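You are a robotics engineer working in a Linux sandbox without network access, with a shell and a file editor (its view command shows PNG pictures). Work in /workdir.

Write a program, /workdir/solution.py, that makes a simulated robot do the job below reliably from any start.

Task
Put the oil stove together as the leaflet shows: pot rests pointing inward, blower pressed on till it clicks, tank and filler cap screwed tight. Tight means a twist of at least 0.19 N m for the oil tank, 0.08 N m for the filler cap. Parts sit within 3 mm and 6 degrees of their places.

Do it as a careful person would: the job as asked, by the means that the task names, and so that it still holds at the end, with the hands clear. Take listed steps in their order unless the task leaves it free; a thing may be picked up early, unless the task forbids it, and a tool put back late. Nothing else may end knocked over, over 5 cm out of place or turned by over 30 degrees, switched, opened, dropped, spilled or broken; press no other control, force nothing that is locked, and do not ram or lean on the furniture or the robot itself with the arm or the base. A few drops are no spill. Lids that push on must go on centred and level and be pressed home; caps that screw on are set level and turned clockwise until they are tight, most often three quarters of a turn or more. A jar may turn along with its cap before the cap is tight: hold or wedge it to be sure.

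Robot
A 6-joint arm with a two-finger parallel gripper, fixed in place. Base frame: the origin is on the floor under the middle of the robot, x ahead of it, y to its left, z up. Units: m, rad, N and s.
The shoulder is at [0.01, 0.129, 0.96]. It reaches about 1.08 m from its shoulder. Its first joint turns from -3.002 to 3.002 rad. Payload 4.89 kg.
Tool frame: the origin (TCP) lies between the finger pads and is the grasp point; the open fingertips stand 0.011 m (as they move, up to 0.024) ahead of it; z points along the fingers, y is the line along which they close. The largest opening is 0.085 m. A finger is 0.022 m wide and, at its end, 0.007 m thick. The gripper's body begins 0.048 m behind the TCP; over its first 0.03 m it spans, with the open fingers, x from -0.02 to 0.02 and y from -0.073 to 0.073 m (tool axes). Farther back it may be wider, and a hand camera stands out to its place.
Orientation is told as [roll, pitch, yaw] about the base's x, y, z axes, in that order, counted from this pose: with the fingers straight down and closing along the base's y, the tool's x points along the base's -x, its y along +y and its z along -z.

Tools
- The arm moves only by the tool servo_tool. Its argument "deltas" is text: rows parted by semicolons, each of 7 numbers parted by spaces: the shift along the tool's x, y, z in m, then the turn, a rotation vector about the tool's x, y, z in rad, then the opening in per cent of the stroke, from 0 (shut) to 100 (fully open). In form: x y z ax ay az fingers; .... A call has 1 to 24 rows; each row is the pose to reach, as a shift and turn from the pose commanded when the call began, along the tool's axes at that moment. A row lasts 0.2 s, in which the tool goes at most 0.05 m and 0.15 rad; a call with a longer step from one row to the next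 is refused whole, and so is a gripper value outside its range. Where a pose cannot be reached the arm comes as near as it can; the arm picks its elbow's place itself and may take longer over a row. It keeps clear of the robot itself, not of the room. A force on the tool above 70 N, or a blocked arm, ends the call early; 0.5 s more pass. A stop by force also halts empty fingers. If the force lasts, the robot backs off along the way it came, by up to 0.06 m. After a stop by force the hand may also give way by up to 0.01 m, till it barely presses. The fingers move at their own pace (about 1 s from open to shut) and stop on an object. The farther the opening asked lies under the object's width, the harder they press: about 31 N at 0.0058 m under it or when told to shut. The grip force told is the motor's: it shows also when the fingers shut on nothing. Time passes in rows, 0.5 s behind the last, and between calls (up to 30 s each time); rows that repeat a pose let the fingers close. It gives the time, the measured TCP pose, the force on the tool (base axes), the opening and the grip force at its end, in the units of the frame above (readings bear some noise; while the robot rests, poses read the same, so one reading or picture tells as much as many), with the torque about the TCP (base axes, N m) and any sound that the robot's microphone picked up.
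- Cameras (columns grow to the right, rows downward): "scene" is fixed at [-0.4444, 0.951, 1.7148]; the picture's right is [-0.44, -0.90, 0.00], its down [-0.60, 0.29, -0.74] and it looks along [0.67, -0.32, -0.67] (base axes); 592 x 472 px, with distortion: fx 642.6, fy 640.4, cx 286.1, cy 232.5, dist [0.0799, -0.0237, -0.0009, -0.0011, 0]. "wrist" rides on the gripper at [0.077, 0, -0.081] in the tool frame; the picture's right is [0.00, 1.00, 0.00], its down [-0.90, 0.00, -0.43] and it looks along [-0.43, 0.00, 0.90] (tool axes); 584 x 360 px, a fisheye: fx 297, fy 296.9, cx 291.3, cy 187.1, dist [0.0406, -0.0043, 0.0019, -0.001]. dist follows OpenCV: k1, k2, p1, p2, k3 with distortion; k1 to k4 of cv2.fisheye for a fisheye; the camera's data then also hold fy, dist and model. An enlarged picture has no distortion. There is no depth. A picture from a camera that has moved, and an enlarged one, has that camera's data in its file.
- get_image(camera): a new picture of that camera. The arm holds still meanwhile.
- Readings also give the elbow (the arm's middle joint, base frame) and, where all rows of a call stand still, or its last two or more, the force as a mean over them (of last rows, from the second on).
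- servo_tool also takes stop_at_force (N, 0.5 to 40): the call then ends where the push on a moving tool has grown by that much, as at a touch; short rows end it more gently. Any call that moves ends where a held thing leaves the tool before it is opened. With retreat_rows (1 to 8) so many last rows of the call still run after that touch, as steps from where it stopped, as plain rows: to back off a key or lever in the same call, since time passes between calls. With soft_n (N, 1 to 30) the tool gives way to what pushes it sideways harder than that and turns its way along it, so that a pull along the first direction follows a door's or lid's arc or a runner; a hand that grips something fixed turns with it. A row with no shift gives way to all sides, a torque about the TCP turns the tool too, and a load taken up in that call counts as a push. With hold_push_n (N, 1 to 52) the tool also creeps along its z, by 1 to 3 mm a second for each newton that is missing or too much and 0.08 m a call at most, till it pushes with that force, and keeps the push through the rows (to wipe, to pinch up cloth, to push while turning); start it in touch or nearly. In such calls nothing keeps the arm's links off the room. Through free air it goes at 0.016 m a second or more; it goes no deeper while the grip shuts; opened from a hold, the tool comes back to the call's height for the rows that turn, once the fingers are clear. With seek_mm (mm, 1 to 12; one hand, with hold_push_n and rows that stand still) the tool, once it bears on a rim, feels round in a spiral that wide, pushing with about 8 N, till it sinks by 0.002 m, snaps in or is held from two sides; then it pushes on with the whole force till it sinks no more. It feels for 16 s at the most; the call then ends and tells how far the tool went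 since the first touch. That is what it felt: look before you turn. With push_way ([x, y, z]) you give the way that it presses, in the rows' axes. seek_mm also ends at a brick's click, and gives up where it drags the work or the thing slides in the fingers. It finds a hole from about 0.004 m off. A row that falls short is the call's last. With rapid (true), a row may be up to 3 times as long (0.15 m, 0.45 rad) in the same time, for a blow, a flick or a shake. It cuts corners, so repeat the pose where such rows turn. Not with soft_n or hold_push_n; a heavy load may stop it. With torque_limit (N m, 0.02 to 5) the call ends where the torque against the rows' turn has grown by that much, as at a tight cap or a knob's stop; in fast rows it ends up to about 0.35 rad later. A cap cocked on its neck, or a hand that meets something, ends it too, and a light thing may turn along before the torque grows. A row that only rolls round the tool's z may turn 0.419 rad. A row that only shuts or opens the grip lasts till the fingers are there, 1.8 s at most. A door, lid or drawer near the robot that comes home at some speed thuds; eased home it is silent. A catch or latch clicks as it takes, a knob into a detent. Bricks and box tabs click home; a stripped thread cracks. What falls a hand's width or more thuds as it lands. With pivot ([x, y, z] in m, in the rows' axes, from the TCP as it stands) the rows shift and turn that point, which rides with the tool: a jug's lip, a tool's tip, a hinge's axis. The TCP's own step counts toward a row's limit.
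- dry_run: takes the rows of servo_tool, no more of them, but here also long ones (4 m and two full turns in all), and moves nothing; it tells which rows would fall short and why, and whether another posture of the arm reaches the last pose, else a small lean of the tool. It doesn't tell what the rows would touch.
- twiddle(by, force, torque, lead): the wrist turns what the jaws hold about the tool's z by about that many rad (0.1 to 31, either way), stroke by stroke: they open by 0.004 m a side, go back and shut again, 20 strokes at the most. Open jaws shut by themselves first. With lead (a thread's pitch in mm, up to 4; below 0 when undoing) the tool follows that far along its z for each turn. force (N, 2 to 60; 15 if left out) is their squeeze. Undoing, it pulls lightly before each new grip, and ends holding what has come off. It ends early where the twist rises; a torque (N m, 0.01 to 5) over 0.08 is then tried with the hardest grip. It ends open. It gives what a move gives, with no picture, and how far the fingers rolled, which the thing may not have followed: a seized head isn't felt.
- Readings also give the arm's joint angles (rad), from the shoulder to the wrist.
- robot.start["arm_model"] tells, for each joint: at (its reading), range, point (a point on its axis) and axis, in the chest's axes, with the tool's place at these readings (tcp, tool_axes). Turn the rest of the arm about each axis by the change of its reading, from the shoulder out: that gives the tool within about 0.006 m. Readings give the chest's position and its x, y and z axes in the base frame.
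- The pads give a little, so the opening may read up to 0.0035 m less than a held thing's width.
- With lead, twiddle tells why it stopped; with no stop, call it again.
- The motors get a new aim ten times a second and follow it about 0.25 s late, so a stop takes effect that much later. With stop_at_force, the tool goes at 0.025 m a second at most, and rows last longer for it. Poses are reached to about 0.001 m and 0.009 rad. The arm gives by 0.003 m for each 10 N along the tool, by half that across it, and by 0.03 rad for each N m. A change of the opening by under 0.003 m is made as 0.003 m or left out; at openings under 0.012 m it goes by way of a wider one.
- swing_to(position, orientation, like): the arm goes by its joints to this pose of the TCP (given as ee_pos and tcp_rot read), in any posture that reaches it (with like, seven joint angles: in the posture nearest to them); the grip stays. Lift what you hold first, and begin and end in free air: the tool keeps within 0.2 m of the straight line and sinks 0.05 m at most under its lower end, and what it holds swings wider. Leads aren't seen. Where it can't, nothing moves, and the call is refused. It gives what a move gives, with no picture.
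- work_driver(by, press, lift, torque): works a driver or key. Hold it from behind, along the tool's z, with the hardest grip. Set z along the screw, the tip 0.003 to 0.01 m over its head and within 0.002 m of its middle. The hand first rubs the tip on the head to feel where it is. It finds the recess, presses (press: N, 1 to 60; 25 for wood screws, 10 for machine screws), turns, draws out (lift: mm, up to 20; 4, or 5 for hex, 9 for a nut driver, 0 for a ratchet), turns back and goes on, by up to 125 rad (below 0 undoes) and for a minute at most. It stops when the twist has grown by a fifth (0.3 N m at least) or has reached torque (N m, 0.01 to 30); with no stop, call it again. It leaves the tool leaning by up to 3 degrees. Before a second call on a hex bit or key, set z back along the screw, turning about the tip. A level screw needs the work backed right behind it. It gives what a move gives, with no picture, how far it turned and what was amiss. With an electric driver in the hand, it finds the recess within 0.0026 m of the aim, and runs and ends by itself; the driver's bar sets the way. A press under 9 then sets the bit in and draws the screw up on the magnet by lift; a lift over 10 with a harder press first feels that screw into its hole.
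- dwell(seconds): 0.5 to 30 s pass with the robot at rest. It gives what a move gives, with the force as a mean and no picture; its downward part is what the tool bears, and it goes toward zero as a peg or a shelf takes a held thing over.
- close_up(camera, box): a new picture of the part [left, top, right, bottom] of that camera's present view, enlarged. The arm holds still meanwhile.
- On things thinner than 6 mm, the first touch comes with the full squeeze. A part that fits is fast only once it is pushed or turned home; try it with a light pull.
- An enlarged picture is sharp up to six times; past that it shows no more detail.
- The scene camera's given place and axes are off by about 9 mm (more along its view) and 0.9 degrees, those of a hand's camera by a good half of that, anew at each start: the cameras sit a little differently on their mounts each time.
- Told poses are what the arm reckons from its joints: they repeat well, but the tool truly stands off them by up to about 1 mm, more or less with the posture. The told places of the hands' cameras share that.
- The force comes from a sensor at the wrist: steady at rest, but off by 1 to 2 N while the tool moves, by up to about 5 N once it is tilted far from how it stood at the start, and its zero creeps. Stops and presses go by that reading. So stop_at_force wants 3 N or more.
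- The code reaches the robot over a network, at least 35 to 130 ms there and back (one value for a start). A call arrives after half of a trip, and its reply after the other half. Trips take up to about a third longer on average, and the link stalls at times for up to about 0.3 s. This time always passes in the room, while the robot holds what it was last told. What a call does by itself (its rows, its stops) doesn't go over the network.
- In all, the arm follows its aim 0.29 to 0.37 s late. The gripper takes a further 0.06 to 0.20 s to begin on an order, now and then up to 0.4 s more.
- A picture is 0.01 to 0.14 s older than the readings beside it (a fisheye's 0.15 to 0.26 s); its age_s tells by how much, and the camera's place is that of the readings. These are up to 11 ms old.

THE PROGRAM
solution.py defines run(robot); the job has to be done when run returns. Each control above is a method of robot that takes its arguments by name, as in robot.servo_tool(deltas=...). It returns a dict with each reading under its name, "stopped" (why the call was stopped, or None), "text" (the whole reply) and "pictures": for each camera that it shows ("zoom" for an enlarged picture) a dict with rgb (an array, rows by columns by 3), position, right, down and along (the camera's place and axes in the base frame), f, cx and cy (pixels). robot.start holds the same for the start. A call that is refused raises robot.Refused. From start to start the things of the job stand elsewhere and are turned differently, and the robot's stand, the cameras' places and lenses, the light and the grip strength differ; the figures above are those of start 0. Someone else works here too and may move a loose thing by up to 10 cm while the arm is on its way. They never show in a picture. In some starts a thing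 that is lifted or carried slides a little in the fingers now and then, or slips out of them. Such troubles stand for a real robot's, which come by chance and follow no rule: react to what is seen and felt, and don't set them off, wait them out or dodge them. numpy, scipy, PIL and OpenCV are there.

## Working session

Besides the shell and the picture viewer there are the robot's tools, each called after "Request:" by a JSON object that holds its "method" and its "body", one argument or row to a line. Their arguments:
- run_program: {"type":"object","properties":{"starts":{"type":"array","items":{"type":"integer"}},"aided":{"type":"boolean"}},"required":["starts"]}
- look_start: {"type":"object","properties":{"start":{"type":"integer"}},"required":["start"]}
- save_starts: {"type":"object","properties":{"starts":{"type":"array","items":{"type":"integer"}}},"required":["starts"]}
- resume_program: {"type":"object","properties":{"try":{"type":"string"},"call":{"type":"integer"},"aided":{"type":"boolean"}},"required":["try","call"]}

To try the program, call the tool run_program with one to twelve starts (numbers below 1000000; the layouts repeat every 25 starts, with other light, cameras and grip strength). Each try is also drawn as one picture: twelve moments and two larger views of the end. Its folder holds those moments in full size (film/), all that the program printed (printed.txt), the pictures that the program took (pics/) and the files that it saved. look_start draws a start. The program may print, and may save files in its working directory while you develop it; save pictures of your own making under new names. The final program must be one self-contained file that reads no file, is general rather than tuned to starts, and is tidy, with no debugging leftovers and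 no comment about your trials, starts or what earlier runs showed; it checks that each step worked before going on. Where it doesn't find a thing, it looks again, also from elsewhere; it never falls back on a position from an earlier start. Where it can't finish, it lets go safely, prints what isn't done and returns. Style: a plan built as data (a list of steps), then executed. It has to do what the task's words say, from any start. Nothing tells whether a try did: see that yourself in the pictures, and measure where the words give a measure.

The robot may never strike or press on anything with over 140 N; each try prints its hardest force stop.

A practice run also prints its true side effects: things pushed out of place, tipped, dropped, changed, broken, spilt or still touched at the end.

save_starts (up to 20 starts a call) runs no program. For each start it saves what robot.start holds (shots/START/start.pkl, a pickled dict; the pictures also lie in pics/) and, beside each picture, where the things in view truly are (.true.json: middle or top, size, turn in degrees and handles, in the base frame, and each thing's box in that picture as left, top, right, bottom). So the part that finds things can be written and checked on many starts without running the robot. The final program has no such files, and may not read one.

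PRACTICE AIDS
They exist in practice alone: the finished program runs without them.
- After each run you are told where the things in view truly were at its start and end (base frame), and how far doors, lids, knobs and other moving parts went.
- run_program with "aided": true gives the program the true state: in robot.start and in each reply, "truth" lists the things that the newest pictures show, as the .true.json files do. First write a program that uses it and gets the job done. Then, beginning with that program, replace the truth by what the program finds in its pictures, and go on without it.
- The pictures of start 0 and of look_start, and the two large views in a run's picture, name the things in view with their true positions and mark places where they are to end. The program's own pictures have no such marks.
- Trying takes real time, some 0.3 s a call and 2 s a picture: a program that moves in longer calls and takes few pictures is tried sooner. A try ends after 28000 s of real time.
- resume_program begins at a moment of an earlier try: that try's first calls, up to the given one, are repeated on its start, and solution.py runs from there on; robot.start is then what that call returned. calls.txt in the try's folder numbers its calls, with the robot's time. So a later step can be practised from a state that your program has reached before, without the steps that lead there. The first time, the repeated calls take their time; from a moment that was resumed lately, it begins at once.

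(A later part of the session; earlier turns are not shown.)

```bash
cd /workdir; cat src/90_job.py
```

```text
# ----------------------------------------------------------------------------------------- job

TRIES = 12
MOST_TURNS = 6


class Job:
    """Carries out the steps of the plan."""

    def __init__(self, robot):
        self.arm = Arm(robot)
        self.bench = Bench(self.arm.kinematics)
        self.planner = Planner(self.bench)
        self.hand = Hand(self.arm, self.bench)
        self.eyes = Eyes(robot, self.hand)
        self.troubles = (Setback, robot.Refused, ValueError, IndexError, cv2.error)  # bad pictures raise the last three
        self.step = PLAN[0]
        # One step for each kind of part that is yet to be checked for staying within reach.
        self.unchecked = set({step.part: step for step in PLAN}.values())
        self.source = None          # where the newest part was taken from
        self.last_take = np.eye(4)  # the tool's pose there
        self.hanging = 0.0          # the upward force on the tool while that part hangs free over its seat

    def done(self, step):
        return any(thing.step is step for thing in self.bench.things)

    def free_seats(self, step):
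        carriers = [thing for thing in self.bench.named(step.onto) if thing.step or thing.name == "base"]
        taken = [thing.pose[:3, 3] for thing in self.bench.named(step.part) if thing.step]
        seats = [carrier.pose @ seat for carrier in carriers for seat in step.seats]
        return [seat for seat in seats if all(norm(seat[:3, 3] - place) > 0.01 for place in taken)]

    def seat_under(self, part, step):
        """The seat that a part has entered, if any."""
        for seat in self.free_seats(step):
            x, y, z = part.pose[:3, 3] - seat[:3, 3]
            if np.hypot(x, y) < 4 * MM and -5 * MM < z < step.entry - 2 * MM and lean(part.pose) < 8 * DEG:
                return seat
        return None

    # Single actions

    def grasp(self, part, move):
        part.pose, self.source, self.arm.grip = move.source, move.source, move.grip.opening
        self.last_take = part.pose @ move.grip.tool
        self.hand.travel(self.last_take @ shift(z=-move.grip.back), wary_within=0.1)
        self.eyes.see_loose(part)
        try:
            self.hand.take(part, move.grip)
        except Setback:
            self.planner.mishaps.append((self.last_take, 1.7))
            raise

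    def lift(self):
        """Raises the held part until all of it is seen to be off the bench; one that is held by its end swings down."""
        hand = self.hand
        for _ in range(5):
            if hand.lift():
                raise Setback(f"the {hand.release().name} is caught on something")
            with contextlib.suppress(Setback):
                self.eyes.see_held(self.eyes.look(), 0.6)
                if apply(hand.held.pose, hand.held.shape.corners)[:, 2].min() > self.bench.z + LIFT / 2:
                    return
        self.eyes.see_held(self.eyes.look())

    def pick_up(self, part, move, step, seats, rests):
        """Takes a part off the bench; returns its move, planned anew if it has shifted in the fingers."""
        self.grasp(part, move)
        self.lift()
        slid, swung = gap(move.grip.tool, self.hand.grip.tool)
        if slid > 8 * MM or swung > 8 * DEG:
            takes = {self.hand.grip: (0.0, move.source)}
            move = (self.planner.next_move(part, takes, seats, step, rests)
                    or self.planner.way_down(part, self.hand.grip, move.source))
            log("replanned", move.final, move.grip.tool, move.goal)
        return move

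    def set_down(self, goal):
        """Carries the held part to a pose on the bench, and lets go of it there."""
        hand = self.hand
        hand.travel(hand.holding(shift(z=LIFT) @ goal))
        with contextlib.suppress(Setback):
            self.eyes.see_held(self.eyes.look())
        hand.come_down(hand.holding(shift(z=LIFT) @ goal))
        hand.creep(hand.holding(shift(z=4 * MM) @ goal), 6, 4 * MM)
        hand.creep(hand.holding(shift(z=-4 * MM) @ goal), 4, 0.8 * MM)
        log("put down", hand.held.pose[2, 3] - goal[2, 3], self.arm.force)
        hand.held.pose = goal
        return hand.release()

    def drag_out(self, part):
        """Drags a part that the fingers cannot get round some way over the bench, and finds it again."""
        hand, self.arm.grip = self.hand, 0.0
        hand.travel(self.bench.kinematics.within_reach(shift(z=3 * LIFT) @ self.planner.dragging(part)[0]))
        self.eyes.see_loose(part)
        way = self.planner.dragging(part)
        hand.travel(shift(z=8 * MM) @ way[0])
        if hand.creep(shift(z=-4 * MM) @ way[0], 3, 1 * MM):
            hand.push([pose @ inv(way[0]) @ self.arm.pose for pose in way[1:]], 4)
        log("dragged", way[0], way[-1], self.arm.pose, self.arm.force, tail(self))
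        hand.withdraw()
        self.arm.set_grip(STROKE)
        self.eyes.look_for_things(part.centre, part.name, [])

    def line_up(self, step, carrier, seat):
        """Holds the part just over a seat of its carrier, by sight."""
        hand, hover = self.hand, shift(z=step.entry + HOVER)
        for _ in range(4):
            view = self.eyes.look()
            self.eyes.see_held(view)
            if not self.eyes.see_carrier(carrier, [view]):
                raise Setback(f"the {carrier.name} is not where it was")
            distance, angle = gap(self.arm.pose, hand.holding(hover @ carrier.pose @ seat))
            if distance < 1.5 * MM and angle < 0.02:
                break
            hand.come_down(hand.holding(hover @ carrier.pose @ seat))
        self.hanging = self.arm.force[2]
        hand.home_in(hand.holding(shift(z=step.entry + 2.5 * MM) @ carrier.pose @ seat))

    def insert(self, step, goal, seek):
        """Lowers the held part onto its seat, feeling round for it if told to; returns whether it went in."""
        hand = self.hand
        hand.creep(hand.holding(shift(z=-4 * MM) @ goal), 6, 1.5 * MM)
        log("inserted", inv(goal) @ hand.held.pose, self.arm.force)

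        def is_in():
            return hand.held.pose[2, 3] - goal[2, 3] < ((THREAD + step.entry) / 2 if step.twist else 4 * MM)

        if not is_in():
            self.eyes.see_held(self.eyes.look())
        if not is_in():
            hand.push([self.arm.pose] * 6, 11)
            log("pushed", inv(goal) @ hand.held.pose, self.arm.force, tail(self))
        if not is_in() and seek:
            hand.push([self.arm.pose] * 2, 11, seek_mm=3)
            log("pushed seek", inv(goal) @ hand.held.pose, self.arm.force, tail(self))
        return is_in()

    def bring_to_seat(self, step, carrier, seat):
        self.hand.carry_over(shift(z=step.entry + HOVER) @ carrier.pose @ seat)
        for number in range(4):
            self.line_up(step, carrier, seat)
            if self.insert(step, carrier.pose @ seat, seek=number > 0):
                return
            self.hand.glide(self.hand.holding(shift(z=step.entry + HOVER) @ carrier.pose @ seat))
        raise Setback(f"the {step.part} does not go onto its seat")

    def press(self, step):
        """Presses the held part home: in the fingers, and then from above if they cannot hold against it."""
        hand, self.arm.heard = self.hand, ""
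        for force in np.array([0.4, 0.55, 0.7]) * step.press:
            if "snap" not in self.arm.heard:
                hand.push([self.arm.pose] * 6, force)
                log("press", force, hand.held.pose, self.arm.force, self.arm.heard)
        fast = hand.pull_holds(self.hanging)
        if not fast:
            hand.creep(shift(z=-10 * MM) @ self.arm.pose, 5, 1 * MM)
        part = hand.release()
        if not fast:
            self.arm.heard = ""
            hand.press_on(part, step.press)
            if "snap" not in self.arm.heard:
                raise Setback(f"the {part.name} has not clicked")

    def screw(self, step, move):
        """Turns the held part clockwise, stroke by stroke, until it is tight."""
        hand, part, resists, turned = self.hand, self.hand.held, False, 0.0
        first = shift(z=move.goal[2, 3] - part.pose[2, 3]) @ self.arm.pose
        while turned < MOST_TURNS * 2 * np.pi:
            if not resists:
                resists = hand.wring(move.stroke, 1.5 * step.twist)
                if not turned and not hand.pull_holds(self.hanging):
                    raise Setback(f"the thread of the {part.name} has not taken")
                hand.loosen()
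            elif hand.tighten(move.stroke, 1.6 * step.twist + 0.06) > 1.3 * step.twist + 0.04:
                hand.back_off()
                return
            else:
                resists = False
            turned += max(hand.take_again(part, first), 1.0)
        raise Setback(f"the {part.name} does not get tight")

    # Steps

    def choose(self, step):
        """The part for a step and its next move, if any: the farthest of those that need the fewest rests."""
        parts = sorted((part for part in self.bench.named(step.part) if not part.step),
                       key=lambda part: (self.seat_under(part, step) is None, -norm(part.centre[:2])))
        seats = self.free_seats(step)
        if not parts or not seats:
            raise Setback(f"the {step.onto if parts else step.part} is not to be seen")
        for rests, part in itertools.product((0, 1, 2), parts):
            under, takes = self.seat_under(part, step), self.planner.takes(part, part.pose)
            if move := self.planner.next_move(part, takes, seats if under is None else [under], step, (rests,)):
                if under is not None and move.final:
                    move.source = shift(z=part.pose[2, 3] - under[2, 3]) @ move.goal
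                log("move", move.final, move.source, move.grip.tool, move.goal)
                return part, move
        return parts[0], None

    def fetch_early(self):
        """Brings in the parts that the growing stove would put out of the arm's reach."""
        for step in [step for step in PLAN if step in self.unchecked]:
            stove, seat = stove_before(step, self.bench.named("base")[0])
            later = Bench(self.bench.kinematics, self.bench.z, stove + self.bench.named("leaflet"))
            remote = [part for part in self.bench.named(step.part)
                      if not part.step and not Planner(later).takes(part, part.pose)]
            for part in remote:
                log("remote", part.name)
                if move := self.planner.next_move(part, self.planner.takes(part, part.pose), [seat], step, (1, 2)):
                    self.eyes.see_loose(self.set_down(self.pick_up(part, move, step, [seat], (1, 2)).goal))
            if not remote:
                self.unchecked.remove(step)

    def fetch(self, step):
        """Gets a part into the hand in a way that suits its seat; returns the move that is left to make."""
        for _ in range(4):
            part, move = self.choose(step)
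            if not move:
                self.drag_out(part)
                continue
            if move.final and self.seat_under(part, step) is not None:
                self.grasp(part, move)
                return move
            move = self.pick_up(part, move, step, self.free_seats(step), (0, 1, 2))
            if move.final:
                return move
            self.eyes.see_loose(self.set_down(move.goal))
        raise Setback(f"the {step.part} cannot be taken in a way that suits its seat")

    def attempt(self, step):
        self.fetch_early()
        move = self.fetch(step)
        part, carrier = self.hand.held, self.bench.named(step.onto)[0]
        seat = inv(carrier.pose) @ move.goal
        if self.seat_under(part, step) is None:
            self.bring_to_seat(step, carrier, seat)
        elif not step.twist:
            self.insert(step, move.goal, seek=True)
        if step.press:
            self.press(step)
        elif step.twist:
            self.screw(step, move)
        else:
            self.hand.release()
        if not (self.eyes.see_seated(part, carrier, seat, [self.eyes.look()])
                or self.eyes.see_seated(part, carrier, seat, self.eyes.circle(part.centre, 0.16, FOUR_SIDES))):
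            raise Setback(f"the {part.name} does not sit right")
        part.step, part.seat = step, seat

    def let_go(self, step):
        """Leaves a held part on its seat or on the bench, and draws the hand back."""
        hand = self.hand
        if hand.held:
            with contextlib.suppress(Setback):
                self.eyes.see_held(self.eyes.look(), 0.6)
        if hand.held and self.seat_under(hand.held, step) is not None:
            hand.release()
        elif hand.held:
            self.set_down(self.planner.way_down(hand.held, hand.grip, self.source).goal)
        hand.withdraw()
        self.arm.set_grip(STROKE)

    def persist(self, title, action, remedy):
        """Tries an action until it works, with the remedy after each setback; returns whether it did."""
        for number in range(TRIES):
            try:
                if number:
                    remedy()
                action(number)
                return True
            except self.troubles as trouble:
                print(f"{title}: {trouble}")
        return False

    def begin(self):
        return self.persist("first look", lambda number: self.eyes.get_bearings(55 if number else 40),
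                            self.hand.withdraw)

    def do(self, step):
        def recover():
            point = self.arm.pose[:3, 3]
            self.planner.mishaps.append((self.last_take, 0.3))
            self.let_go(step)
            self.eyes.look_for_things(point, step.part, self.free_seats(step))

        log("==", step.title, clock(self)); save(self, "state%d.pkl" % PLAN.index(step))
        self.step = step
        return self.done(step) or self.persist(step.title, lambda number: self.attempt(step), recover)

    def inspect(self):
        """Looks the stove over from all sides; parts that are seen to be out of place count as not done."""
        def look_over():
            views = self.eyes.circle(self.bench.named("base")[0].centre + [0, 0, 0.05], 0.22, FOUR_SIDES)
            for part in [thing for thing in self.bench.things if thing.step]:
                showing = in_sight(part, views, self.bench.besides(part))
                carrier = self.bench.named(part.step.onto)[0]
                if showing and not self.eyes.see_seated(part, carrier, part.seat, showing):
                    print(f"last look: the {part.name} does not sit right")
                    part.step = None

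        log("== inspect", clock(self))
        self.persist("last look", lambda number: look_over(), self.hand.withdraw)
        return all(self.done(step) for step in PLAN)

    def finish(self):
        """Leaves the hand empty and clear of everything."""
        def set_down_here():
            if self.hand.held:
                self.hand.creep(shift(z=self.bench.z - self.arm.pose[2, 3]) @ self.arm.pose, 5, 4 * MM)
                self.hand.loosen()

        self.persist("letting go", lambda number: self.let_go(self.step), set_down_here)


def run(robot):
    job = Job(robot); JOB[0] = job
    if job.begin():
        for _ in range(2):
            if not all(job.do(step) for step in PLAN) or job.inspect():
                break
    job.finish()
    left = [step.title for step in PLAN if not job.done(step)]
    print("Not done: " + "; ".join(left) if left else "The stove is put together.")
```

```bash
cd /workdir; cat src/60_grasps.py; cat src/85_eyes.py
```

```text
# -------------------------------------------------------------------------------------- grasps

CAMERA = np.array([0.077, 0, -0.081])
SPINS = 24
STEEPEST = 62 * DEG
HOVER = 6 * MM


class Grip:
    """One way to hold a part: the tool's pose in the part's frame, and the width between the pads."""

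    def __init__(self, name, tool, width, cost=0.0):
        shape = SHAPES[name]
        self.tool, self.width = tool, width
        self.opening = min(STROKE, width + (0.022 if width < 0.01 else 0.016))
        # How far the fingers draw back to be clear of the part.
        self.back = np.clip(fingertip(width) - apply(inv(tool), shape.corners)[:, 2].min() + 15 * MM, 0.04, 0.09)
        # Whether the camera looks along the part, and sees neither its lean nor what is under it.
        sight = apply(tool, CAMERA) - [0, 0, shape.centre[2]]
        self.blind = abs(sight[2]) > np.cos(22 * DEG) * norm(sight)
        self.cost = cost + 0.3 * self.blind


def grips(name, width, holds, places=(np.eye(4),), cost=0.0):
    """Grips at these (height on the part, depth between the pads), at all leans; early and deep ones cost least."""
    found, width = [], width * MM
    for (order, (height, bite)), place, degrees in itertools.product(enumerate(holds), places, range(-180, 180, 10)):
        tool = (place @ shift(z=height * MM) @ turn(y=degrees * DEG) @ FINGERS_DOWN
                @ shift(z=bite * MM - fingertip(width)))
        grip = Grip(name, tool, width, cost + 0.08 * order + 0.05 * max(12 - bite, 0))
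        poses = np.array([tool @ shift(z=-part * grip.back) for part in np.linspace(0, 1, 6)])
        spheres = spheres_at(poses, np.vstack(hand_spheres(grip.opening))).reshape(-1, 4)
        if np.min(SHAPES[name].distances(spheres[:, :3], spheres[:, 3] + 0.01) - spheres[:, 3]) > 3 * MM:
            found.append(grip)
    return found


BOTH_WAYS = (np.eye(4), turn(z=np.pi))
GRIPS = {
    "riser": grips("riser", 30, [(55, 15), (48, 10), (35, 6), (15, 8)]),
    "head": grips("head", 39.8, [(18.3, 12), (18.3, 8), (18.3, 4)]) + grips("head", 21.2, [(0, 4)], cost=0.8),
    "sleeve": (grips("sleeve", 2.4, [(94, 12)], [way @ shift(y=43.5 * MM) for way in BOTH_WAYS])
               + grips("sleeve", 2.4, [(96, 7)], [way @ shift(y=43.5 * MM) for way in BOTH_WAYS], 0.4)
               + grips("sleeve", 5, [(108, 13)], [way @ shift(y=42.3 * MM) for way in BOTH_WAYS], 0.7)),
    "pot rest": (grips("pot rest", 24.8, [(85, 15), (85, 8), (62, 6)], BOTH_WAYS)
                 + grips("pot rest", 24.8, [(52, 12), (54, 4)], [turn(z=90 * DEG) @ way for way in BOTH_WAYS], 0.4)
                 + grips("pot rest", 5.8, [(100, 12), (100, 6)], [shift(38 * MM) @ way for way in BOTH_WAYS], 0.8)),
    "blower": grips("blower", 54, [(58, 18), (52, 16), (52, 8), (72, 7), (40, 7)]),
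    "tank": grips("tank", 56, [(56, 18), (46, 16), (46, 8), (64, 7), (28, 7), (12, 6)]),
    "cap": grips("cap", 33.8, [(8, 5), (9, 4), (10, 3.5), (7.5, 8), (3, 3)]),
}


def spun(name, pose):
    """All the poses in which a part would look the same as in this one."""
    count = SPINS if is_round(name) else 1
    return np.array([pose @ turn(z=2 * np.pi * i / count) for i in range(count)])


@dataclass
class Move:
    """Taking a part, as it lies in the source pose, with this grip and leaving it in the goal pose."""
    cost: float
    grip: Grip
    source: np.ndarray
    goal: np.ndarray
    final: bool          # the goal is its seat
    stroke: float = 0.0  # how far the grip can turn it there


class Planner:
    """Chooses grips and resting places that the arm can reach without touching anything."""

    def __init__(self, bench):
        self.bench, self.kinematics = bench, bench.kinematics
        self.mishaps = []  # poses of the tool in which taking a part came to nothing, each with the cost of a repeat

    def costs(self, part, grip, poses, lift):
        """How awkward it is to take or leave the part in each of these poses; infinite if impossible."""
        tools = poses @ grip.tool
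        tilts = np.arccos(np.clip(-tools[:, 2, 2], -1, 1))
        costs, usable = np.full(len(tools), np.inf), np.flatnonzero(tilts < STEEPEST)
        if not len(usable):
            return costs
        tools = tools[usable]
        farther = tools.copy()
        farther[:, :2, 3] *= 1.005
        stages = np.array([tools, tools @ shift(z=-grip.back / 3), tools @ shift(z=-grip.back),
                           shift(z=lift) @ tools, farther])
        angles, within = self.kinematics.solve(stages, 0.03)
        angles = angles.reshape(5, -1, 6)
        within = within.reshape(5, -1).all(axis=0) & (np.ptp(angles, axis=0).max(axis=1) < 1)
        if within.any():
            spheres = [self.bench.robot_spheres(stages[stage, within], opening) for stage, opening in (
                (0, grip.opening), (1, grip.opening), (2, grip.opening), (0, grip.width), (3, grip.width))]
            room = self.bench.room(np.hstack(spheres), self.bench.besides(part))
            cost = tilts[usable[within]] + 0.05 * abs(angles[0, within, 5]) + 0.6 * np.exp(-abs(room) / (4 * MM))
            costs[usable[within]] = np.where(room > 2 * MM, cost, np.inf)
        return costs

    def takes(self, part, pose):
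        """For each grip that can take the part from this pose: its cost, and the pose as it meets it."""
        poses, found = spun(part.name, pose), {}
        if part.name in REVERSIBLE and lean(pose) > 0.2:
            poses = np.vstack([poses, end_for_end(part.name, poses)])
        for grip in GRIPS[part.name]:
            tools, costs = poses @ grip.tool, self.costs(part, grip, poses, LIFT) + grip.cost
            for tool, cost in self.mishaps:
                moved, leant = norm((tools - tool)[:, :3, 3], axis=1), norm((tools - tool)[:, :3, 2], axis=1)
                costs += cost * np.exp(-moved / 0.04 - leant) * (tools[:, :3, 1] @ tool[:3, 1]) ** 2
            if np.isfinite(costs.min()):
                found[grip] = costs.min(), poses[np.argmin(costs)]
        return found

    def best_move(self, part, takes, goals, lift, final):
        moves = []
        for grip, (cost, source) in takes.items():
            costs = self.costs(part, grip, goals, lift)
            if np.isfinite(costs.min()):
                moves.append(Move(cost + (1 + final) * costs.min(), grip, source, goals[np.argmin(costs)], final))
        return min(moves, key=lambda move: move.cost, default=None)

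    def stroke(self, part, grip, seat, lift):
        """The longest clockwise turn that a grip can give a part on its seat: first pose, angle, cost."""
        poses = spun(part.name, seat)[::-1]
        costs = self.costs(part, grip, poses, lift)
        runs = [np.argmin(np.r_[np.roll(np.isfinite(costs), -first), False]) for first in range(SPINS)]
        first, count = np.argmax(runs), max(runs)
        if count < 4:
            return seat, 0.0, np.inf
        return poses[first], (count - 1) * 2 * np.pi / SPINS, np.roll(costs, -first)[:count].mean() + 3 / count

    def seating(self, part, takes, seats, step):
        """The best move that brings the part straight to one of its seats, if there is one."""
        lift = step.entry + HOVER
        takes = {grip: take for grip, take in takes.items() if not grip.blind}
        if not step.twist:
            return self.best_move(part, takes, np.vstack([spun(part.name, seat) for seat in seats]), lift, True)
        moves = []
        for grip, (cost, source) in takes.items():
            if -grip.tool[2, 2] > np.cos(35 * DEG):
                goal, angle, turning = self.stroke(part, grip, seats[0], lift)
                if angle:
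                    moves.append(Move(cost + 2 * turning, grip, source, goal, True, angle))
        return min(moves, key=lambda move: move.cost, default=None)

    def resting_places(self, part, upright):
        """Sets of poses in which to set a part down: upright, or lying with its top rather towards the robot."""
        spots = self.bench.free_spots(part)
        if upright:
            for spot in spots[:4]:
                poses = np.vstack([spun(part.name, spot @ turn(z=yaw) @ stance(part.name, UPRIGHT))
                                   for yaw in headings(part.name, UPRIGHT, 12)])
                yield from [poses] if is_round(part.name) else [poses, *poses[::2, None]]
            return
        lying = [resting for resting in RESTING[part.name] if abs(resting[2, 2]) < 0.9]
        for spot, degrees, resting in itertools.product(spots[:3], (180, 125, -125, 80, -80), lying):
            yaw = degrees * DEG - np.arctan2(resting[1, 2], resting[0, 2])
            yield spun(part.name, self.kinematics.facing(spot[:3, 3]) @ turn(z=yaw) @ stance(part.name, resting))

    def next_move(self, part, takes, seats, step, rests=(0, 1, 2)):
        """The first move of the shortest way to a seat, with one of these numbers of rests on the bench."""
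        for count in rests if takes else ():
            if count == 0 and (move := self.seating(part, takes, seats, step)):
                return move
            for goals in self.resting_places(part, count == 1) if count else ():
                move = self.best_move(part, takes, goals, LIFT, False)
                if move and self.next_move(part, self.takes(part, move.goal), seats, step, range(count)):
                    return move
        return None

    def way_down(self, part, grip, source):
        """A move that gets a held part back onto the bench: where it came from if that is near, else anywhere."""
        near = [source[None]] if gap(source, part.pose)[0] < 2 * LIFT else []
        for goals in itertools.chain(near, self.resting_places(part, True), self.resting_places(part, False),
                                     [source[None]]):
            if move := self.best_move(part, {grip: (0.0, source)}, goals, LIFT, False):
                return move
        raise Setback(f"there is no place to set the {part.name} down")

    def dragging(self, part):
        """The way of the shut fingertips as they bear on top of a part and drag it towards free room."""
        skin, others, options = apply(part.pose, part.shape.skin), self.bench.besides(part), []
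        top = skin[np.argmax(skin[:, 2] - 3 * norm((skin - apply(part.pose, part.shape.hub))[:, :2], axis=1))]
        for yaw, spin, outward in itertools.product(np.arange(16) * np.pi / 8, (0, np.pi), (0, 20 * DEG)):
            facing = self.kinematics.facing(top)
            way = (facing @ turn(z=yaw))[:3, 0] * MM
            touch = facing @ turn(y=-outward) @ turn(z=yaw + spin) @ FINGERS_DOWN @ shift(z=-fingertip(0))
            tools = np.array([shift(*way * distance) @ touch for distance in range(-6, 31, 3)])
            if (self.kinematics.solve(tools, 0.03)[1].all()
                    and self.bench.room(self.bench.robot_spheres(tools[::4], 0.0), others).min() > 2 * MM):
                moved = np.array([shift(*way * distance) @ part.pose for distance in (5, 15, 25)])
                room = self.bench.room(spheres_at(moved, part.shape.spheres), others, top=False).mean()
                off_middle = norm(tools[-1, :2, 3] - self.bench.inner.mean(axis=0))
                options.append((room - 0.04 * off_middle - 5 * MM * outward, tools))
        if not options:
            raise Setback(f"the arm cannot get at the {part.name}")
        return max(options, key=lambda option: option[0])[1]


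# ---------------------------------------------------------------------------------------- eyes

WIDE, NEAR = [110, 0, 474, 250], [146, 90, 438, 270]  # the parts of the camera's view that are enlarged

# Ways of looking at a point, as (spin, outward lean, sideways lean) of the tool in degrees.
ALL_ROUND = [(0, 25, 0), (90, 5, 22), (140, 15, -20), (0, -8, 0), (-90, 5, -22), (-140, 15, 20)]
FOUR_SIDES = [(0, 10, 0), (70, 10, 20), (0, -12, 0), (-70, 10, -20)]


class Eyes:
    """Keeps what is known about the bench up to date, with the hand's camera."""

    def __init__(self, robot, hand):
        self.robot, self.hand, self.arm, self.bench = robot, hand, hand.arm, hand.bench
        self.kinematics, self.mount, self.hue, self.surveys = hand.bench.kinematics, Mount(), None, 0
        scene = robot.start["pictures"]["scene"]
        eye, along = np.array(scene["position"]), np.array(scene["along"])
        self.ahead = heading(self.kinematics.facing(eye + along * (self.bench.z - eye[2]) / along[2]))

    def look(self, box=NEAR):
        self.arm.rest()
        picture = self.robot.close_up(camera="wrist", box=box)["pictures"]["zoom"]
        return View(picture, self.mount, self.arm.pose, round(self.arm.opening, 3))

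    def survey(self, span):
        """Views of the bench from well above it, over so many degrees to either side; other ones each time."""
        views, self.surveys = [], self.surveys + 1
        for index, degrees in enumerate(range(-span, span + 1, 10), self.surveys):
            out, tilt = (0.76, 10 * DEG) if index % 2 else (0.58, 0)
            pose = (shift(*self.kinematics.origin[:2]) @ turn(z=self.ahead + degrees * DEG)
                    @ shift(out, 0, self.bench.z + 0.36) @ turn(y=-tilt) @ FINGERS_DOWN)
            with contextlib.suppress(Setback):
                self.hand.travel(self.kinematics.within_reach(pose))
            views.append(self.look(WIDE))
        return views

    def circle(self, point, distance, angles):
        """Views of a point from around it."""
        views = []
        for spin, outward, aside in np.array(angles) * DEG:
            pose = self.kinematics.facing(point) @ turn(x=aside, y=-outward) @ turn(z=spin) @ FINGERS_DOWN
            pose = self.kinematics.within_reach(pose @ shift(z=-distance))
            room = self.bench.room(self.bench.robot_spheres(pose, self.arm.grip), self.bench.things)[0]
            if room > 15 * MM and self.kinematics.solve(pose)[1][0]:
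                self.hand.travel(pose)
                views.append(self.look(WIDE))
        return views

    def calibrate(self, base, views):
        """Finds how the camera really sits by fitting the base to views from many sides."""
        for reach in 5 * MM, 3 * MM:
            fit(base, views, self.bench.besides(base), on_bench(reach, "base", 4 * MM),
                camera_spread=[4 * MM] * 3 + [0.008] * 3)

    def get_bearings(self, span):
        """Finds the base, calibrates the camera on it, and finds everything else."""
        bench, self.mount = self.bench, Mount()
        views = self.survey(span)
        self.hue = bench_hue(views)
        carving = Carving(views, self.hue, bench.z)
        bench.inner, bench.things = carving.inner_places(), search("base", 1, carving, views, [], 0.2, 4 * MM)
        if not bench.things:
            raise Setback("the base is not to be seen")
        base = bench.things[0]
        self.calibrate(base, views)
        bench.things += search("leaflet", 1, carving, views, [base], 0.4, 3 * MM)
        near = self.circle(base.centre, 0.17, ALL_ROUND)
        self.calibrate(base, views + near)
        self.confirm(base, near)
        self.calibrate(base, views + near)
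        supports = [support_of(base, [view], []) for view in near]
        log("calibrated", np.array(supports), base.pose, self.mount.correction)
        if min(supports, default=0) < 0.4:
            raise Setback("the base does not look the same from all sides")
        bench.z, bench.things = base.pose[2, 3] - BASE_FEET, [base]
        self.take_stock(views + near)
        for leaflet in bench.named("leaflet"):
            self.ahead = heading(leaflet.pose)
        if self.missing():
            views += self.survey(55)
            self.take_stock(views)
            self.follow_hints(views)

    def missing(self):
        return [name for name, count in COUNTS.items() if len(self.bench.named(name)) < count]

    def take_stock(self, views):
        """Checks the loose things against these views, and searches the views for the missing ones."""
        bench = self.bench
        for thing in [thing for thing in bench.things if not thing.step]:
            seen, others = Thing(thing.name, thing.pose), bench.besides(thing)
            showing = in_sight(thing, views, others)
            if not showing:
                continue
            support = support_of(thing, showing, others)
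            if thing.name == "base" and settle(seen, showing, others, SURE, 0.5 * MM) > max(support, 0.45):
                bench.move_stove(thing, seen.pose)
            elif support < 0.45:
                log("gone", thing.name, view=showing[0])
                if thing.name == "base":
                    self.find_stove(thing, views)
                else:
                    bench.things.remove(thing)
        self.find_missing(views)

    def unexplained(self, views):
        """What these views show on the bench besides the known things."""
        carving = Carving(views, self.hue, self.bench.z)
        for thing in self.bench.things:
            carving.explain(thing)
        return carving

    def find_missing(self, views, leaning=False):
        bench = self.bench
        if self.missing() and views:
            carving = self.unexplained(views)
            for name in self.missing():
                found = search(name, COUNTS[name] - len(bench.named(name)), carving, views, bench.things,
                               SURE + 0.1 * leaning, leaning=leaning and name not in FIXTURES)
                bench.things += found
                log("found", name, leaning, *[thing.pose for thing in found])
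            log("missing", self.missing(), view=views[0])

    def follow_hints(self, views):
        """Looks closely at whatever faintly resembles a missing part in these views."""
        for name in [name for name in self.missing() if name not in FIXTURES]:
            for hint in search(name, 4, self.unexplained(views), views, self.bench.things, 0.28, breadth=5):
                if name in self.missing():
                    log("hint", name, hint.pose)
                    self.find_missing(self.circle(hint.centre, 0.2, ALL_ROUND))

    def find_stove(self, base, views):
        """Searches for a base that has been moved, with all that is on it."""
        for found in search("base", 1, Carving(views, self.hue, self.bench.z), views, [], 0.35):
            self.bench.move_stove(base, found.pose)

    def look_for_things(self, point, name, seats):
        """Looks around a point for what has changed; for what is missing, on these seats and over the whole bench."""
        views = self.circle(np.array([*point[:2], self.bench.z]), 0.26, FOUR_SIDES)
        if views:
            self.take_stock(views)
        if name in self.missing() and seats:
            self.look_on_seats(name, seats)
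        if self.missing() or not views:
            views += self.survey(55)
            self.take_stock(views)
            self.find_missing(views, leaning=True)
            self.follow_hints(views)

    def look_on_seats(self, name, seats):
        """Looks whether a missing part is on one of its seats, however loosely."""
        views = self.circle(np.mean([apply(seat, SHAPES[name].centre) for seat in seats], axis=0), 0.2, FOUR_SIDES)
        for seat in seats if views else ():
            part = Thing(name, shift(z=3 * MM) @ seat)
            fit(part, views, self.bench.things, [2 * MM, 2 * MM, 5 * MM, 0.04, 0.04, 0.04])
            support = fit(part, views, self.bench.things, [1 * MM] * 3 + [0.02] * 3)
            log("on seat?", support, inv(seat) @ part.pose, view=views[0])
            if support > SURE and name in self.missing():
                self.bench.things.append(part)

    def confirm(self, thing, views):
        """Fits a thing on the bench, the other way round if that suits it better; returns the support."""
        rated, others = [], self.bench.besides(thing)
        for order, pose in enumerate(lookalikes(thing, 4)):
            seen = Thing(thing.name, pose)
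            support = settle(seen, views, others, SURE, 0.4 * MM)
            length = sum(len(Tracing(seen, view, others, 5000).points) for view in views)
            rated.append(((support - 0.4 - 0.04 * (order > 0)) * length, support, seen.pose))
        log("confirm", thing.name, np.array([entry[1] for entry in rated]), np.array([entry[0] for entry in rated]))
        _, support, thing.pose = max(rated, key=lambda entry: entry[0])
        return support

    def see_loose(self, part):
        """Looks closely at a part that stands on the bench or loosely on its seat; from around it if it is hidden."""
        views, here, before = [self.look()], self.arm.pose, part.pose
        if len(Tracing(part, views[0], self.bench.besides(part), 500).points) < 120:
            views += self.circle(part.centre, 0.17, FOUR_SIDES)
            self.hand.travel(here)
        support = self.confirm(part, views)
        if part.name == "cap" and is_reversed(part, views[-1]):
            part.pose = end_for_end(part.name, part.pose)
        log("loose", support, len(views), inv(before) @ part.pose, view=views[-1])
        if support < 0.5:
            self.bench.things.remove(part)
        if support < 0.5 or gap(before, part.pose)[1] > 20 * DEG:
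            raise Setback(f"the {part.name} is not as it was")

    def see_held(self, view, least=0.35):
        """Fits the part in the fingers: as it was, unless it has clearly slid or swung."""
        part, grip = self.hand.held, self.hand.grip
        pads = self.arm.pose @ shift(z=fingertip(grip.width) - 12 * MM)

        def guess(slide, swing, sink=0, droop=0):
            down = pads[2, :3] * -sink * MM
            seen = Thing(part.name, pads @ shift(down[0], 0, down[2]) @ turn(y=droop * DEG) @ inv(pads) @ part.pose)
            for share in (1, 0.3) if slide > 5 else (1,):
                spread = [slide * MM, 0.4 * MM, slide * MM, 0.005, 0.01 * swing if grip.blind else swing, 0.005]
                support = fit(seen, [view], self.bench.besides(part), share * np.array(spread), pads)
            slid, swung = gap(inv(part.pose) @ pads, inv(seen.pose) @ pads)
            doubt = (slide > 1) * min(0.04 + 4 * slid + 0.7 * swung, 0.2)
            return support - doubt, support, seen.pose

        rated = [guess(0.4, 0.004), guess(2.5, 0.05), guess(7, 0.16), guess(12, 0.25), guess(7, 0.1, 20)]
        if max(entry[1] for entry in rated) < 0.65:
            rated += [guess(7, 0.16, sink, droop) for sink in (0, 15, 32) for droop in range(-60, 61, 15)]
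        before = part.pose
        _, support, pose = max(rated, key=lambda entry: entry[0])
        if support > least:
            part.pose, self.hand.grip = pose, Grip(part.name, inv(pose) @ self.arm.pose, grip.width)
        log("held", np.array([r[1] for r in rated]), inv(pads) @ pose @ inv(before) @ pads, view=view)
        if support <= least:
            raise Setback(f"the {part.name} is not in the fingers as it should be")

    def see_carrier(self, carrier, views):
        """Fits a thing that carries a part, as far as the views show it; returns False if it is not there."""
        others, rated = self.bench.besides(carrier), []
        for reach, swivel, doubt in (1 * MM, 0, 0), (4 * MM, 1, 0.08), (12 * MM, 1, 0.2):
            seen = Thing(carrier.name, carrier.pose)
            spread = on_bench(reach, carrier.name, 0.5 * MM) * [1, 1, 1, 1, 1, swivel + 0.1]
            support = fit(seen, views, others, spread)
            rated.append((support - doubt, support, seen))
        _, support, seen = max(rated, key=lambda entry: entry[0])
        shown = len(Tracing(seen, views[0], others, 500).points)
        log("carrier", np.array([r[1] for r in rated]), shown, inv(carrier.pose) @ seen.pose, view=views[0])
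        if support > 0.45:
            self.bench.move_stove(carrier, seen.pose)
        return support > 0.3 or shown < 100

    def see_seated(self, part, carrier, seat, views):
        """Fits a part that should be on this seat of its carrier; returns whether it is."""
        if not views:
            return False
        self.see_carrier(carrier, views)
        seat, others, rated = carrier.pose @ seat, self.bench.besides(part), []
        for reach, doubt in (0.7 * MM, 0), (4 * MM, 0.08):
            seen = Thing(part.name, seat)
            support = fit(seen, views, others, [reach] * 3 + [12 * reach] * 3)
            rated.append((support - doubt, support, seen.pose))
        _, support, part.pose = max(rated, key=lambda entry: entry[0])
        log("seated", part.name, np.array([r[1] for r in rated]), inv(seat) @ part.pose, view=views[0])
        off = norm(part.centre - apply(seat, part.shape.centre))
        return support > 0.4 and off < 2.8 * MM and lean(part.pose) < max(5 * DEG, 3 * MM / part.shape.radius)
```

```bash
cd /workdir; ls runs | tail -15; d=$(ls -d runs/*176* | head -1); echo $d; ls $d; tail -40 $d/calls.txt | cut -c1-420
```

```text
055_start167
055_start169
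056_start170
056_start171
056_start172
056_start173
056_start174
056_start175
057_start176
057_start177
057_start179
057_start185
057_start186
058_start176
059_start176
runs/057_start176
calls.txt
film
film.png
pics
printed.txt
solution.py
447 1018.4 s close_up
448 1020.4 s servo_tool
449 1021.5 s servo_tool
450 1022.7 s servo_tool
451 1024.9 s servo_tool
452 1030.6 s servo_tool
453 1035.6 s servo_tool
454 1037.0 s servo_tool
455 1038.3 s servo_tool
456 1039.7 s servo_tool
457 1041.9 s servo_tool
458 1047.5 s servo_tool
459 1052.3 s servo_tool
460 1053.4 s servo_tool
461 1054.6 s servo_tool
462 1056.2 s servo_tool
463 1057.2 s servo_tool
464 1058.6 s servo_tool
465 1059.7 s servo_tool
466 1061.3 s servo_tool
467 1062.5 s servo_tool
468 1063.9 s servo_tool
469 1066.4 s servo_tool
470 1067.6 s dwell
471 1067.7 s close_up
472 1074.0 s servo_tool
473 1075.1 s dwell
474 1075.3 s close_up
475 1078.5 s servo_tool
476 1079.7 s dwell
477 1079.8 s close_up
478 1083.4 s servo_tool
479 1084.5 s dwell
480 1084.6 s close_up
481 1088.1 s servo_tool
482 1089.2 s dwell
483 1089.3 s close_up
484 1095.8 s servo_tool
485 1097.8 s servo_tool
486 1099.4 s servo_tool
```

```bash
cd /workdir; cat src/20_shapes.py; cat src/70_plan.py
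```

```text
# -------------------------------------------------------------------------------------- shapes
# Shapes are drawn in mm, as stacks of rings.  A part's frame is at its foot with z up, as it
# sits on the finished stove.  The base's x points to the valve, a pot rest's x along its fin.

def outline(corners, phase=0.0):
    angles = phase + np.arange(corners) * 2 * np.pi / corners
    return np.c_[np.cos(angles), np.sin(angles)]


def square(half, rounding=0.0):
    corners = outline(4, np.pi / 4) * np.sqrt(2) * (half - rounding)
    if not rounding:
        return corners
    return np.repeat(corners, 3, axis=0) + rounding * outline(8)[[0, 1, 2, 2, 3, 4, 4, 5, 6, 6, 7, 0]]


def loft(section, profile, place=np.eye(4)):
    """The solid swept by a section as it is scaled and raised by the profile's (scale, z)."""
    return apply(place, np.array([np.c_[section * scale, np.full(len(section), z)] for scale, z in profile]))


def lathe(profile, x=0.0):
    return loft(outline(40) * 1.002, profile, shift(x))


def prism(section, low, high, place=np.eye(4)):
    middle = np.mean(section, axis=0)
    return loft(section - middle, [(0, low), (1, low), (1, high), (0, high)], place @ shift(*middle))


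def plate(corners, half_thickness):
    """A flat piece with these (x, z) corners."""
    return prism(np.array(corners, float), -half_thickness, half_thickness, turn(x=90 * DEG))


def pipe(start, end, radius):
    way = np.subtract(end, start)
    place = shift(*start) @ turn(z=np.arctan2(way[1], way[0])) @ turn(y=np.arccos(way[2] / norm(way)))
    return prism(outline(8) * radius, 0, norm(way), place)


def thinned(points, spacing):
    """Indices of one point from each cube of this size."""
    return np.unique(np.floor(points / spacing), axis=0, return_index=True)[1]


class Shape:
    """Faces, edge samples and surface points of a rigid thing made of (paint, solid) pieces.

    Pieces without paint only count as obstacles.
    """

    def __init__(self, *pieces):
        self.solids = [solid * MM for paint, solid in pieces if paint]
        faces, edges, skin, paints = [], [], [], []
        for paint, solid in pieces:
            rings, onward = solid * MM, np.roll(solid * MM, -1, axis=1)
            quads = np.stack([rings[:-1], onward[:-1], onward[1:], rings[1:]], axis=2)
            normals = np.cross(quads[:, :, 2] - quads[:, :, 0], quads[:, :, 3] - quads[:, :, 1])
            normals /= norm(normals, axis=2, keepdims=True)
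            skin.append(np.vstack([self.cover(quad) for quad in quads.reshape(-1, 4, 3)]))
            paints += [paint] * len(skin[-1])
            if paint:
                faces.append(np.concatenate([quads, normals[:, :, None]], axis=2).reshape(-1, 5, 3))
                for ends, axis in ((rings[1:], 1), (onward[:-1], 0)):
                    edge = np.stack([rings[:-1], ends, normals, np.roll(normals, 1, axis)], axis=2)
                    edges.append(edge.reshape(-1, 4, 3))
        faces, edges, skin = np.vstack(faces), np.vstack(edges), np.vstack(skin)
        self.quads, self.normals = faces[:, :4], faces[:, 4]
        keep = thinned(skin, 3.5 * MM)
        self.skin, self.paints = skin[keep], np.array(paints)[keep]
        self.corners = np.vstack([solid.reshape(-1, 3) for solid in self.solids])
        self.centre = (self.corners.min(axis=0) + self.corners.max(axis=0)) / 2
        self.radius = norm(self.corners - self.centre, axis=1).max()
        self.hub = self.skin[self.paints == max(set(paints), key=paints.count)].mean(axis=0) * [0, 0, 1]
        self.tree = cKDTree(self.skin)
        self.spheres = np.pad(self.skin[thinned(self.skin, 9 * MM)], ((0, 0), (0, 1)), constant_values=1 * MM)

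        lengths, bends = norm(edges[:, 1] - edges[:, 0], axis=1), np.sum(edges[:, 2] * edges[:, 3], axis=1)
        spacing = min(self.radius / 50, 2 * MM)
        counts = np.where((lengths > 1e-6) & (bends < 0.9999), np.ceil(lengths / spacing), 0).astype(int)
        edges = np.repeat(edges, counts, axis=0)
        parts = np.concatenate([(np.arange(count) + 0.5) / count for count in counts if count])
        self.edge_ways = edges[:, 1] - edges[:, 0]
        self.edge_points = edges[:, 0] + parts[:, None] * self.edge_ways
        self.edge_sides = edges[:, 2:]
        self.edge_sharp = np.repeat(bends < 0.64, counts)

    @staticmethod
    def cover(quad):
        a, b, c, d = quad
        across = np.linspace(0, 1, int(max(norm(b - a), norm(c - d)) / (3 * MM)) + 2)[:, None, None]
        along = np.linspace(0, 1, int(norm(d - a) / (3 * MM)) + 2)[None, :, None]
        return ((a + (b - a) * across) * (1 - along) + (d + (c - d) * across) * along).reshape(-1, 3)

    def distances(self, points, limits):
        """Distance of the points from the surface; exact only where it is under their limits."""
        found = norm(points - np.clip(points, self.tree.mins, self.tree.maxes), axis=1)
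        found[found < limits] = self.tree.query(points[found < limits], eps=0.03)[0]
        return found

    def contours(self, eye):
        """Indices of the edge samples that are outlines or creases as seen from the eye."""
        facing = np.einsum("nij,nj->ni", self.edge_sides, eye - self.edge_points) > 0
        return np.flatnonzero((facing[:, 0] != facing[:, 1]) | (self.edge_sharp & facing[:, 0]))

    def hides(self, eye, points):
        """Which of the points this shape hides from the eye."""
        rays = points - eye
        lengths = norm(rays, axis=1)
        near = norm(np.cross(rays, self.centre - eye), axis=1) < self.radius * lengths
        hidden = np.zeros(len(points), bool)
        if near.any():
            depths = np.sum((self.quads[:, 0] - eye) * self.normals, axis=1)
            quads, normals, rays = self.quads[depths < 0] - eye, self.normals[depths < 0], rays[near]
            hit = depths[depths < 0] / np.minimum(rays @ normals.T, -1e-12) < 1 - 1.5 * MM / lengths[near, None]
            for corner in range(4):
                hit &= rays @ np.cross(quads[:, corner - 1], quads[:, corner]).T <= 1e-15
            hidden[near] = hit.any(axis=1)
        return hidden


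def base_shape():
    socket = [(0, 25), (1, 25), (1, 85), (0.85, 85), (0.85, 26), (0, 26)]
    feed = [(165, 10, 80), (120, 45, 66), (60, 45, 57), (35, 35, 50)]
    return Shape(
        ("grey", prism(square(12.5, 2), -190, 190, shift(z=12.5) @ turn(y=90 * DEG))),
        ("grey", prism(square(12.5, 2), -115, 115, shift(z=12.5) @ turn(x=90 * DEG))),
        ("grey", lathe([(0, 25), (50, 25), (50, 70), (45.6, 70), (45.6, 30), (11, 30), (11, 47), (9.1, 50), (0, 50)])),
        *[("grey", loft(square(12.3, 1.5), socket, shift(*84 * way))) for way in outline(4)],
        ("grey", lathe([(0, 25), (19, 25), (19, 29), (14, 29), (14, 46.3), (12, 50), (0, 50)], -165)),
        ("grey", lathe([(0, 25), (8, 25), (8, 68), (0, 68)], 165)),
        ("brass", prism(outline(6, 30 * DEG) * 12, 68, 93, shift(165))),
        ("brass", lathe([(0, 93), (3.9, 93), (3.9, 101), (0, 101)], 165)),
        *[("", pipe(start, end, 4)) for start, end in zip(feed, feed[1:])])


def tube_shape(inner, outer, height):
    return Shape(("grey", lathe([(inner, 0), (outer, 0), (outer, height), (inner, height), (inner, 0)])))


SHAPES = {
    "base": base_shape(),
    "leaflet": Shape(("paper", plate([(0, 2), (3, 0), (137, 265), (134, 267)], 210)),
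                     ("", plate([(0, 0), (193, 0), (136, 260), (130, 260)], 200))),
    "block": Shape(("wood", prism(square(1) * [120, 35], 0, 36))),
    "sleeve": tube_shape(42.4, 44.8, 108),
    "tank": Shape(("red", lathe([(0, 0), (28, 0), (28, 74.6), (26.9, 76), (12.8, 83), (0, 83)])),
                  ("grey", lathe([(0, 83), (11.8, 83), (11.8, 93.6), (0, 93.6)]))),
    "blower": Shape(("grey", lathe([(14.5, 0), (20, 0), (20, 23), (14.5, 23), (14.5, 0)])),
                    ("blue", lathe([(0, 23), (20, 23), (27, 30), (27, 81.5), (25.5, 84), (0, 84)]))),
    "head": Shape(("brass", lathe([(0, 0), (9.6, 0), (10.6, 1.5), (10.6, 13.7), (19.9, 13.7), (19.9, 22.9),
                                   (13.9, 26), (7, 26.8), (0, 27)]))),
    "pot rest": Shape(("grey", loft(square(9.75), [(0, 0), (0.77, 0), (1, 2.4), (1, 31.7), (0, 31.7)])),
                      ("grey", loft(square(12.4, 2), [(0, 31.7), (0.96, 31.7), (1, 32.2), (1, 100.5), (0.9, 102),
                                                      (0, 102)])),
                      ("grey", plate([(-12.3, 102), (12.4, 102), (12.4, 110), (-12.3, 110)], 2.9)),
                      ("grey", plate([(12.4, 76.4), (56, 98.2), (56, 110), (12.4, 110)], 2.9))),
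    "riser": tube_shape(11.7, 15, 70),
    "cap": Shape(("grey", lathe([(0, 12), (12.5, 12), (12.5, 0), (17.1, 0), (17.1, 14.1), (16.2, 15), (0, 15)]))),
}
FIXTURES = ("base", "leaflet", "block")
REVERSIBLE = ("riser", "sleeve")  # both of their ends are alike
COUNTS = {name: 4 if name == "pot rest" else 1 for name in SHAPES}
BASE_FEET = 2 * MM

# The ways in which a thing can rest on the bench, as turns from upright.
UPRIGHT, LYING, INVERTED = np.eye(4), turn(y=90 * DEG), turn(y=180 * DEG)
RESTING = {
    "base": [UPRIGHT], "leaflet": [UPRIGHT], "block": [UPRIGHT],
    "sleeve": [UPRIGHT, LYING],
    "tank": [UPRIGHT, LYING, INVERTED],
    "blower": [UPRIGHT, LYING, INVERTED],
    "head": [UPRIGHT, turn(y=54 * DEG), LYING, INVERTED],
    "pot rest": [UPRIGHT, turn(x=90 * DEG), turn(x=-90 * DEG), turn(y=-90 * DEG), turn(y=64 * DEG)],
    "riser": [UPRIGHT, LYING],
    "cap": [UPRIGHT, LYING, INVERTED],
}


def is_round(name):
    return name not in FIXTURES + ("pot rest",)


def stance(name, resting):
    """The pose of a thing that rests so on the plane z = 0, the middle of its axis over the origin."""
    shape = SHAPES[name]
    x, y, _ = apply(resting, shape.centre * [0, 0, 1])
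    return shift(-x, -y, BASE_FEET * (name == "base") - apply(resting, shape.corners)[:, 2].min()) @ resting


def end_for_end(name, poses):
    return poses @ shift(*2 * SHAPES[name].centre) @ INVERTED


def headings(name, resting, count):
    """The turns about the vertical that make a difference to a thing resting so."""
    if is_round(name) and abs(resting[2, 2]) > 0.99:
        return [0.0]
    return np.arange(count) * 2 * np.pi / count


@dataclass(eq=False)
class Thing:
    name: str
    pose: np.ndarray
    step: object = None      # the step that has put it on the stove
    seat: np.ndarray = None  # its place there, in the frame of the thing that carries it

    @property
    def shape(self):
        return SHAPES[self.name]

    @property
    def centre(self):
        return apply(self.pose, self.shape.centre)


@functools.cache
def hand_spheres(opening):
    """The hand as spheres (x, y, z, radius) in the tool's frame: the fingers, and the rest."""
    half, tip = opening / 2 / MM, fingertip(opening) / MM

    def rod(start, end, count, xs, radius):
        return [(x, side * y, z, radius) for y, z in np.linspace(start, end, count) for x in xs for side in (1, -1)]

    fingers = (rod((half + 3.6, tip - 3.5), (half + 3.6, tip - 34), 6, (-7.5, -2.5, 2.5, 7.5), 3.6)
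               + rod((half + 9, tip - 12), (half + 9, tip - 36), 4, (-4.5, 4.5), 5.8)
               + rod((half + 7, tip - 45), (14, -77), 5, (-12, 0, 12), 7)
               + rod((half + 25, tip - 49), (55 + half / 4, -63 - half * 0.58), 5, (-7, 7), 8)
               + rod((11, -70), (22, -90), 2, (0,), 21))
    body = (rod((20, -118), (20, -118), 1, (-20, 20), 18) + rod((6, -97), (6, -112), 2, (-42,), 18)
            + [(81, 0, -102, 23), (55, 0, -116, 15), (0, 0, -140, 42), (0, 0, -172, 44), (0, 0, -205, 46)])
    return np.array(fingers) * MM, np.array(body) * MM



# ---------------------------------------------------------------------------------------- plan

@dataclass(eq=False)
class Step:
    title: str
    part: str
    onto: str           # the thing that carries the part
    seats: list         # the poses in which the part may end, in that thing's frame
    entry: float        # how far above its seat the part first meets it
    press: float = 0.0  # the push that clicks it home
    twist: float = 0.0  # the twist that counts as tight


THREAD = 4.5 * MM  # how far above its seat a threaded part bears before it is turned
SOCKETS = [turn(z=quarter * 90 * DEG) @ shift(-84 * MM, 0, 54.7 * MM) for quarter in range(4)]

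PLAN = [
    Step("air riser onto the peg", "riser", "base", [shift(z=30 * MM)], 20 * MM),
    Step("burner head into the riser", "head", "riser", [shift(z=56.3 * MM)], 13.7 * MM),
    Step("flame sleeve into the bowl", "sleeve", "base", [shift(z=30 * MM)], 40 * MM),
    *[Step(f"pot rest {number} into a socket, fin inward", "pot rest", "base", SOCKETS, 30.3 * MM)
      for number in (1, 2, 3, 4)],
    Step("blower pressed onto the spigot", "blower", "base", [shift(-165 * MM, 0, 29 * MM)], 21 * MM, press=35),
    Step("oil tank screwed onto the valve", "tank", "base", [shift(165 * MM, 0, 93 * MM)], 8 * MM, twist=0.19),
    Step("filler cap screwed onto the tank", "cap", "tank", [shift(z=83.5 * MM)], 10 * MM, twist=0.08),
]


def stove_before(step, base):
    """The things that make up the stove when a step comes, and a seat for that step's part."""
    stove = [base]
    for earlier in PLAN[:PLAN.index(step) + 1]:
        carrier = next(thing for thing in stove if thing.name == earlier.onto)
        number = sum(thing.name == earlier.part for thing in stove)
        stove.append(Thing(earlier.part, carrier.pose @ earlier.seats[number]))
    return stove[:-1], stove[-1].pose
```

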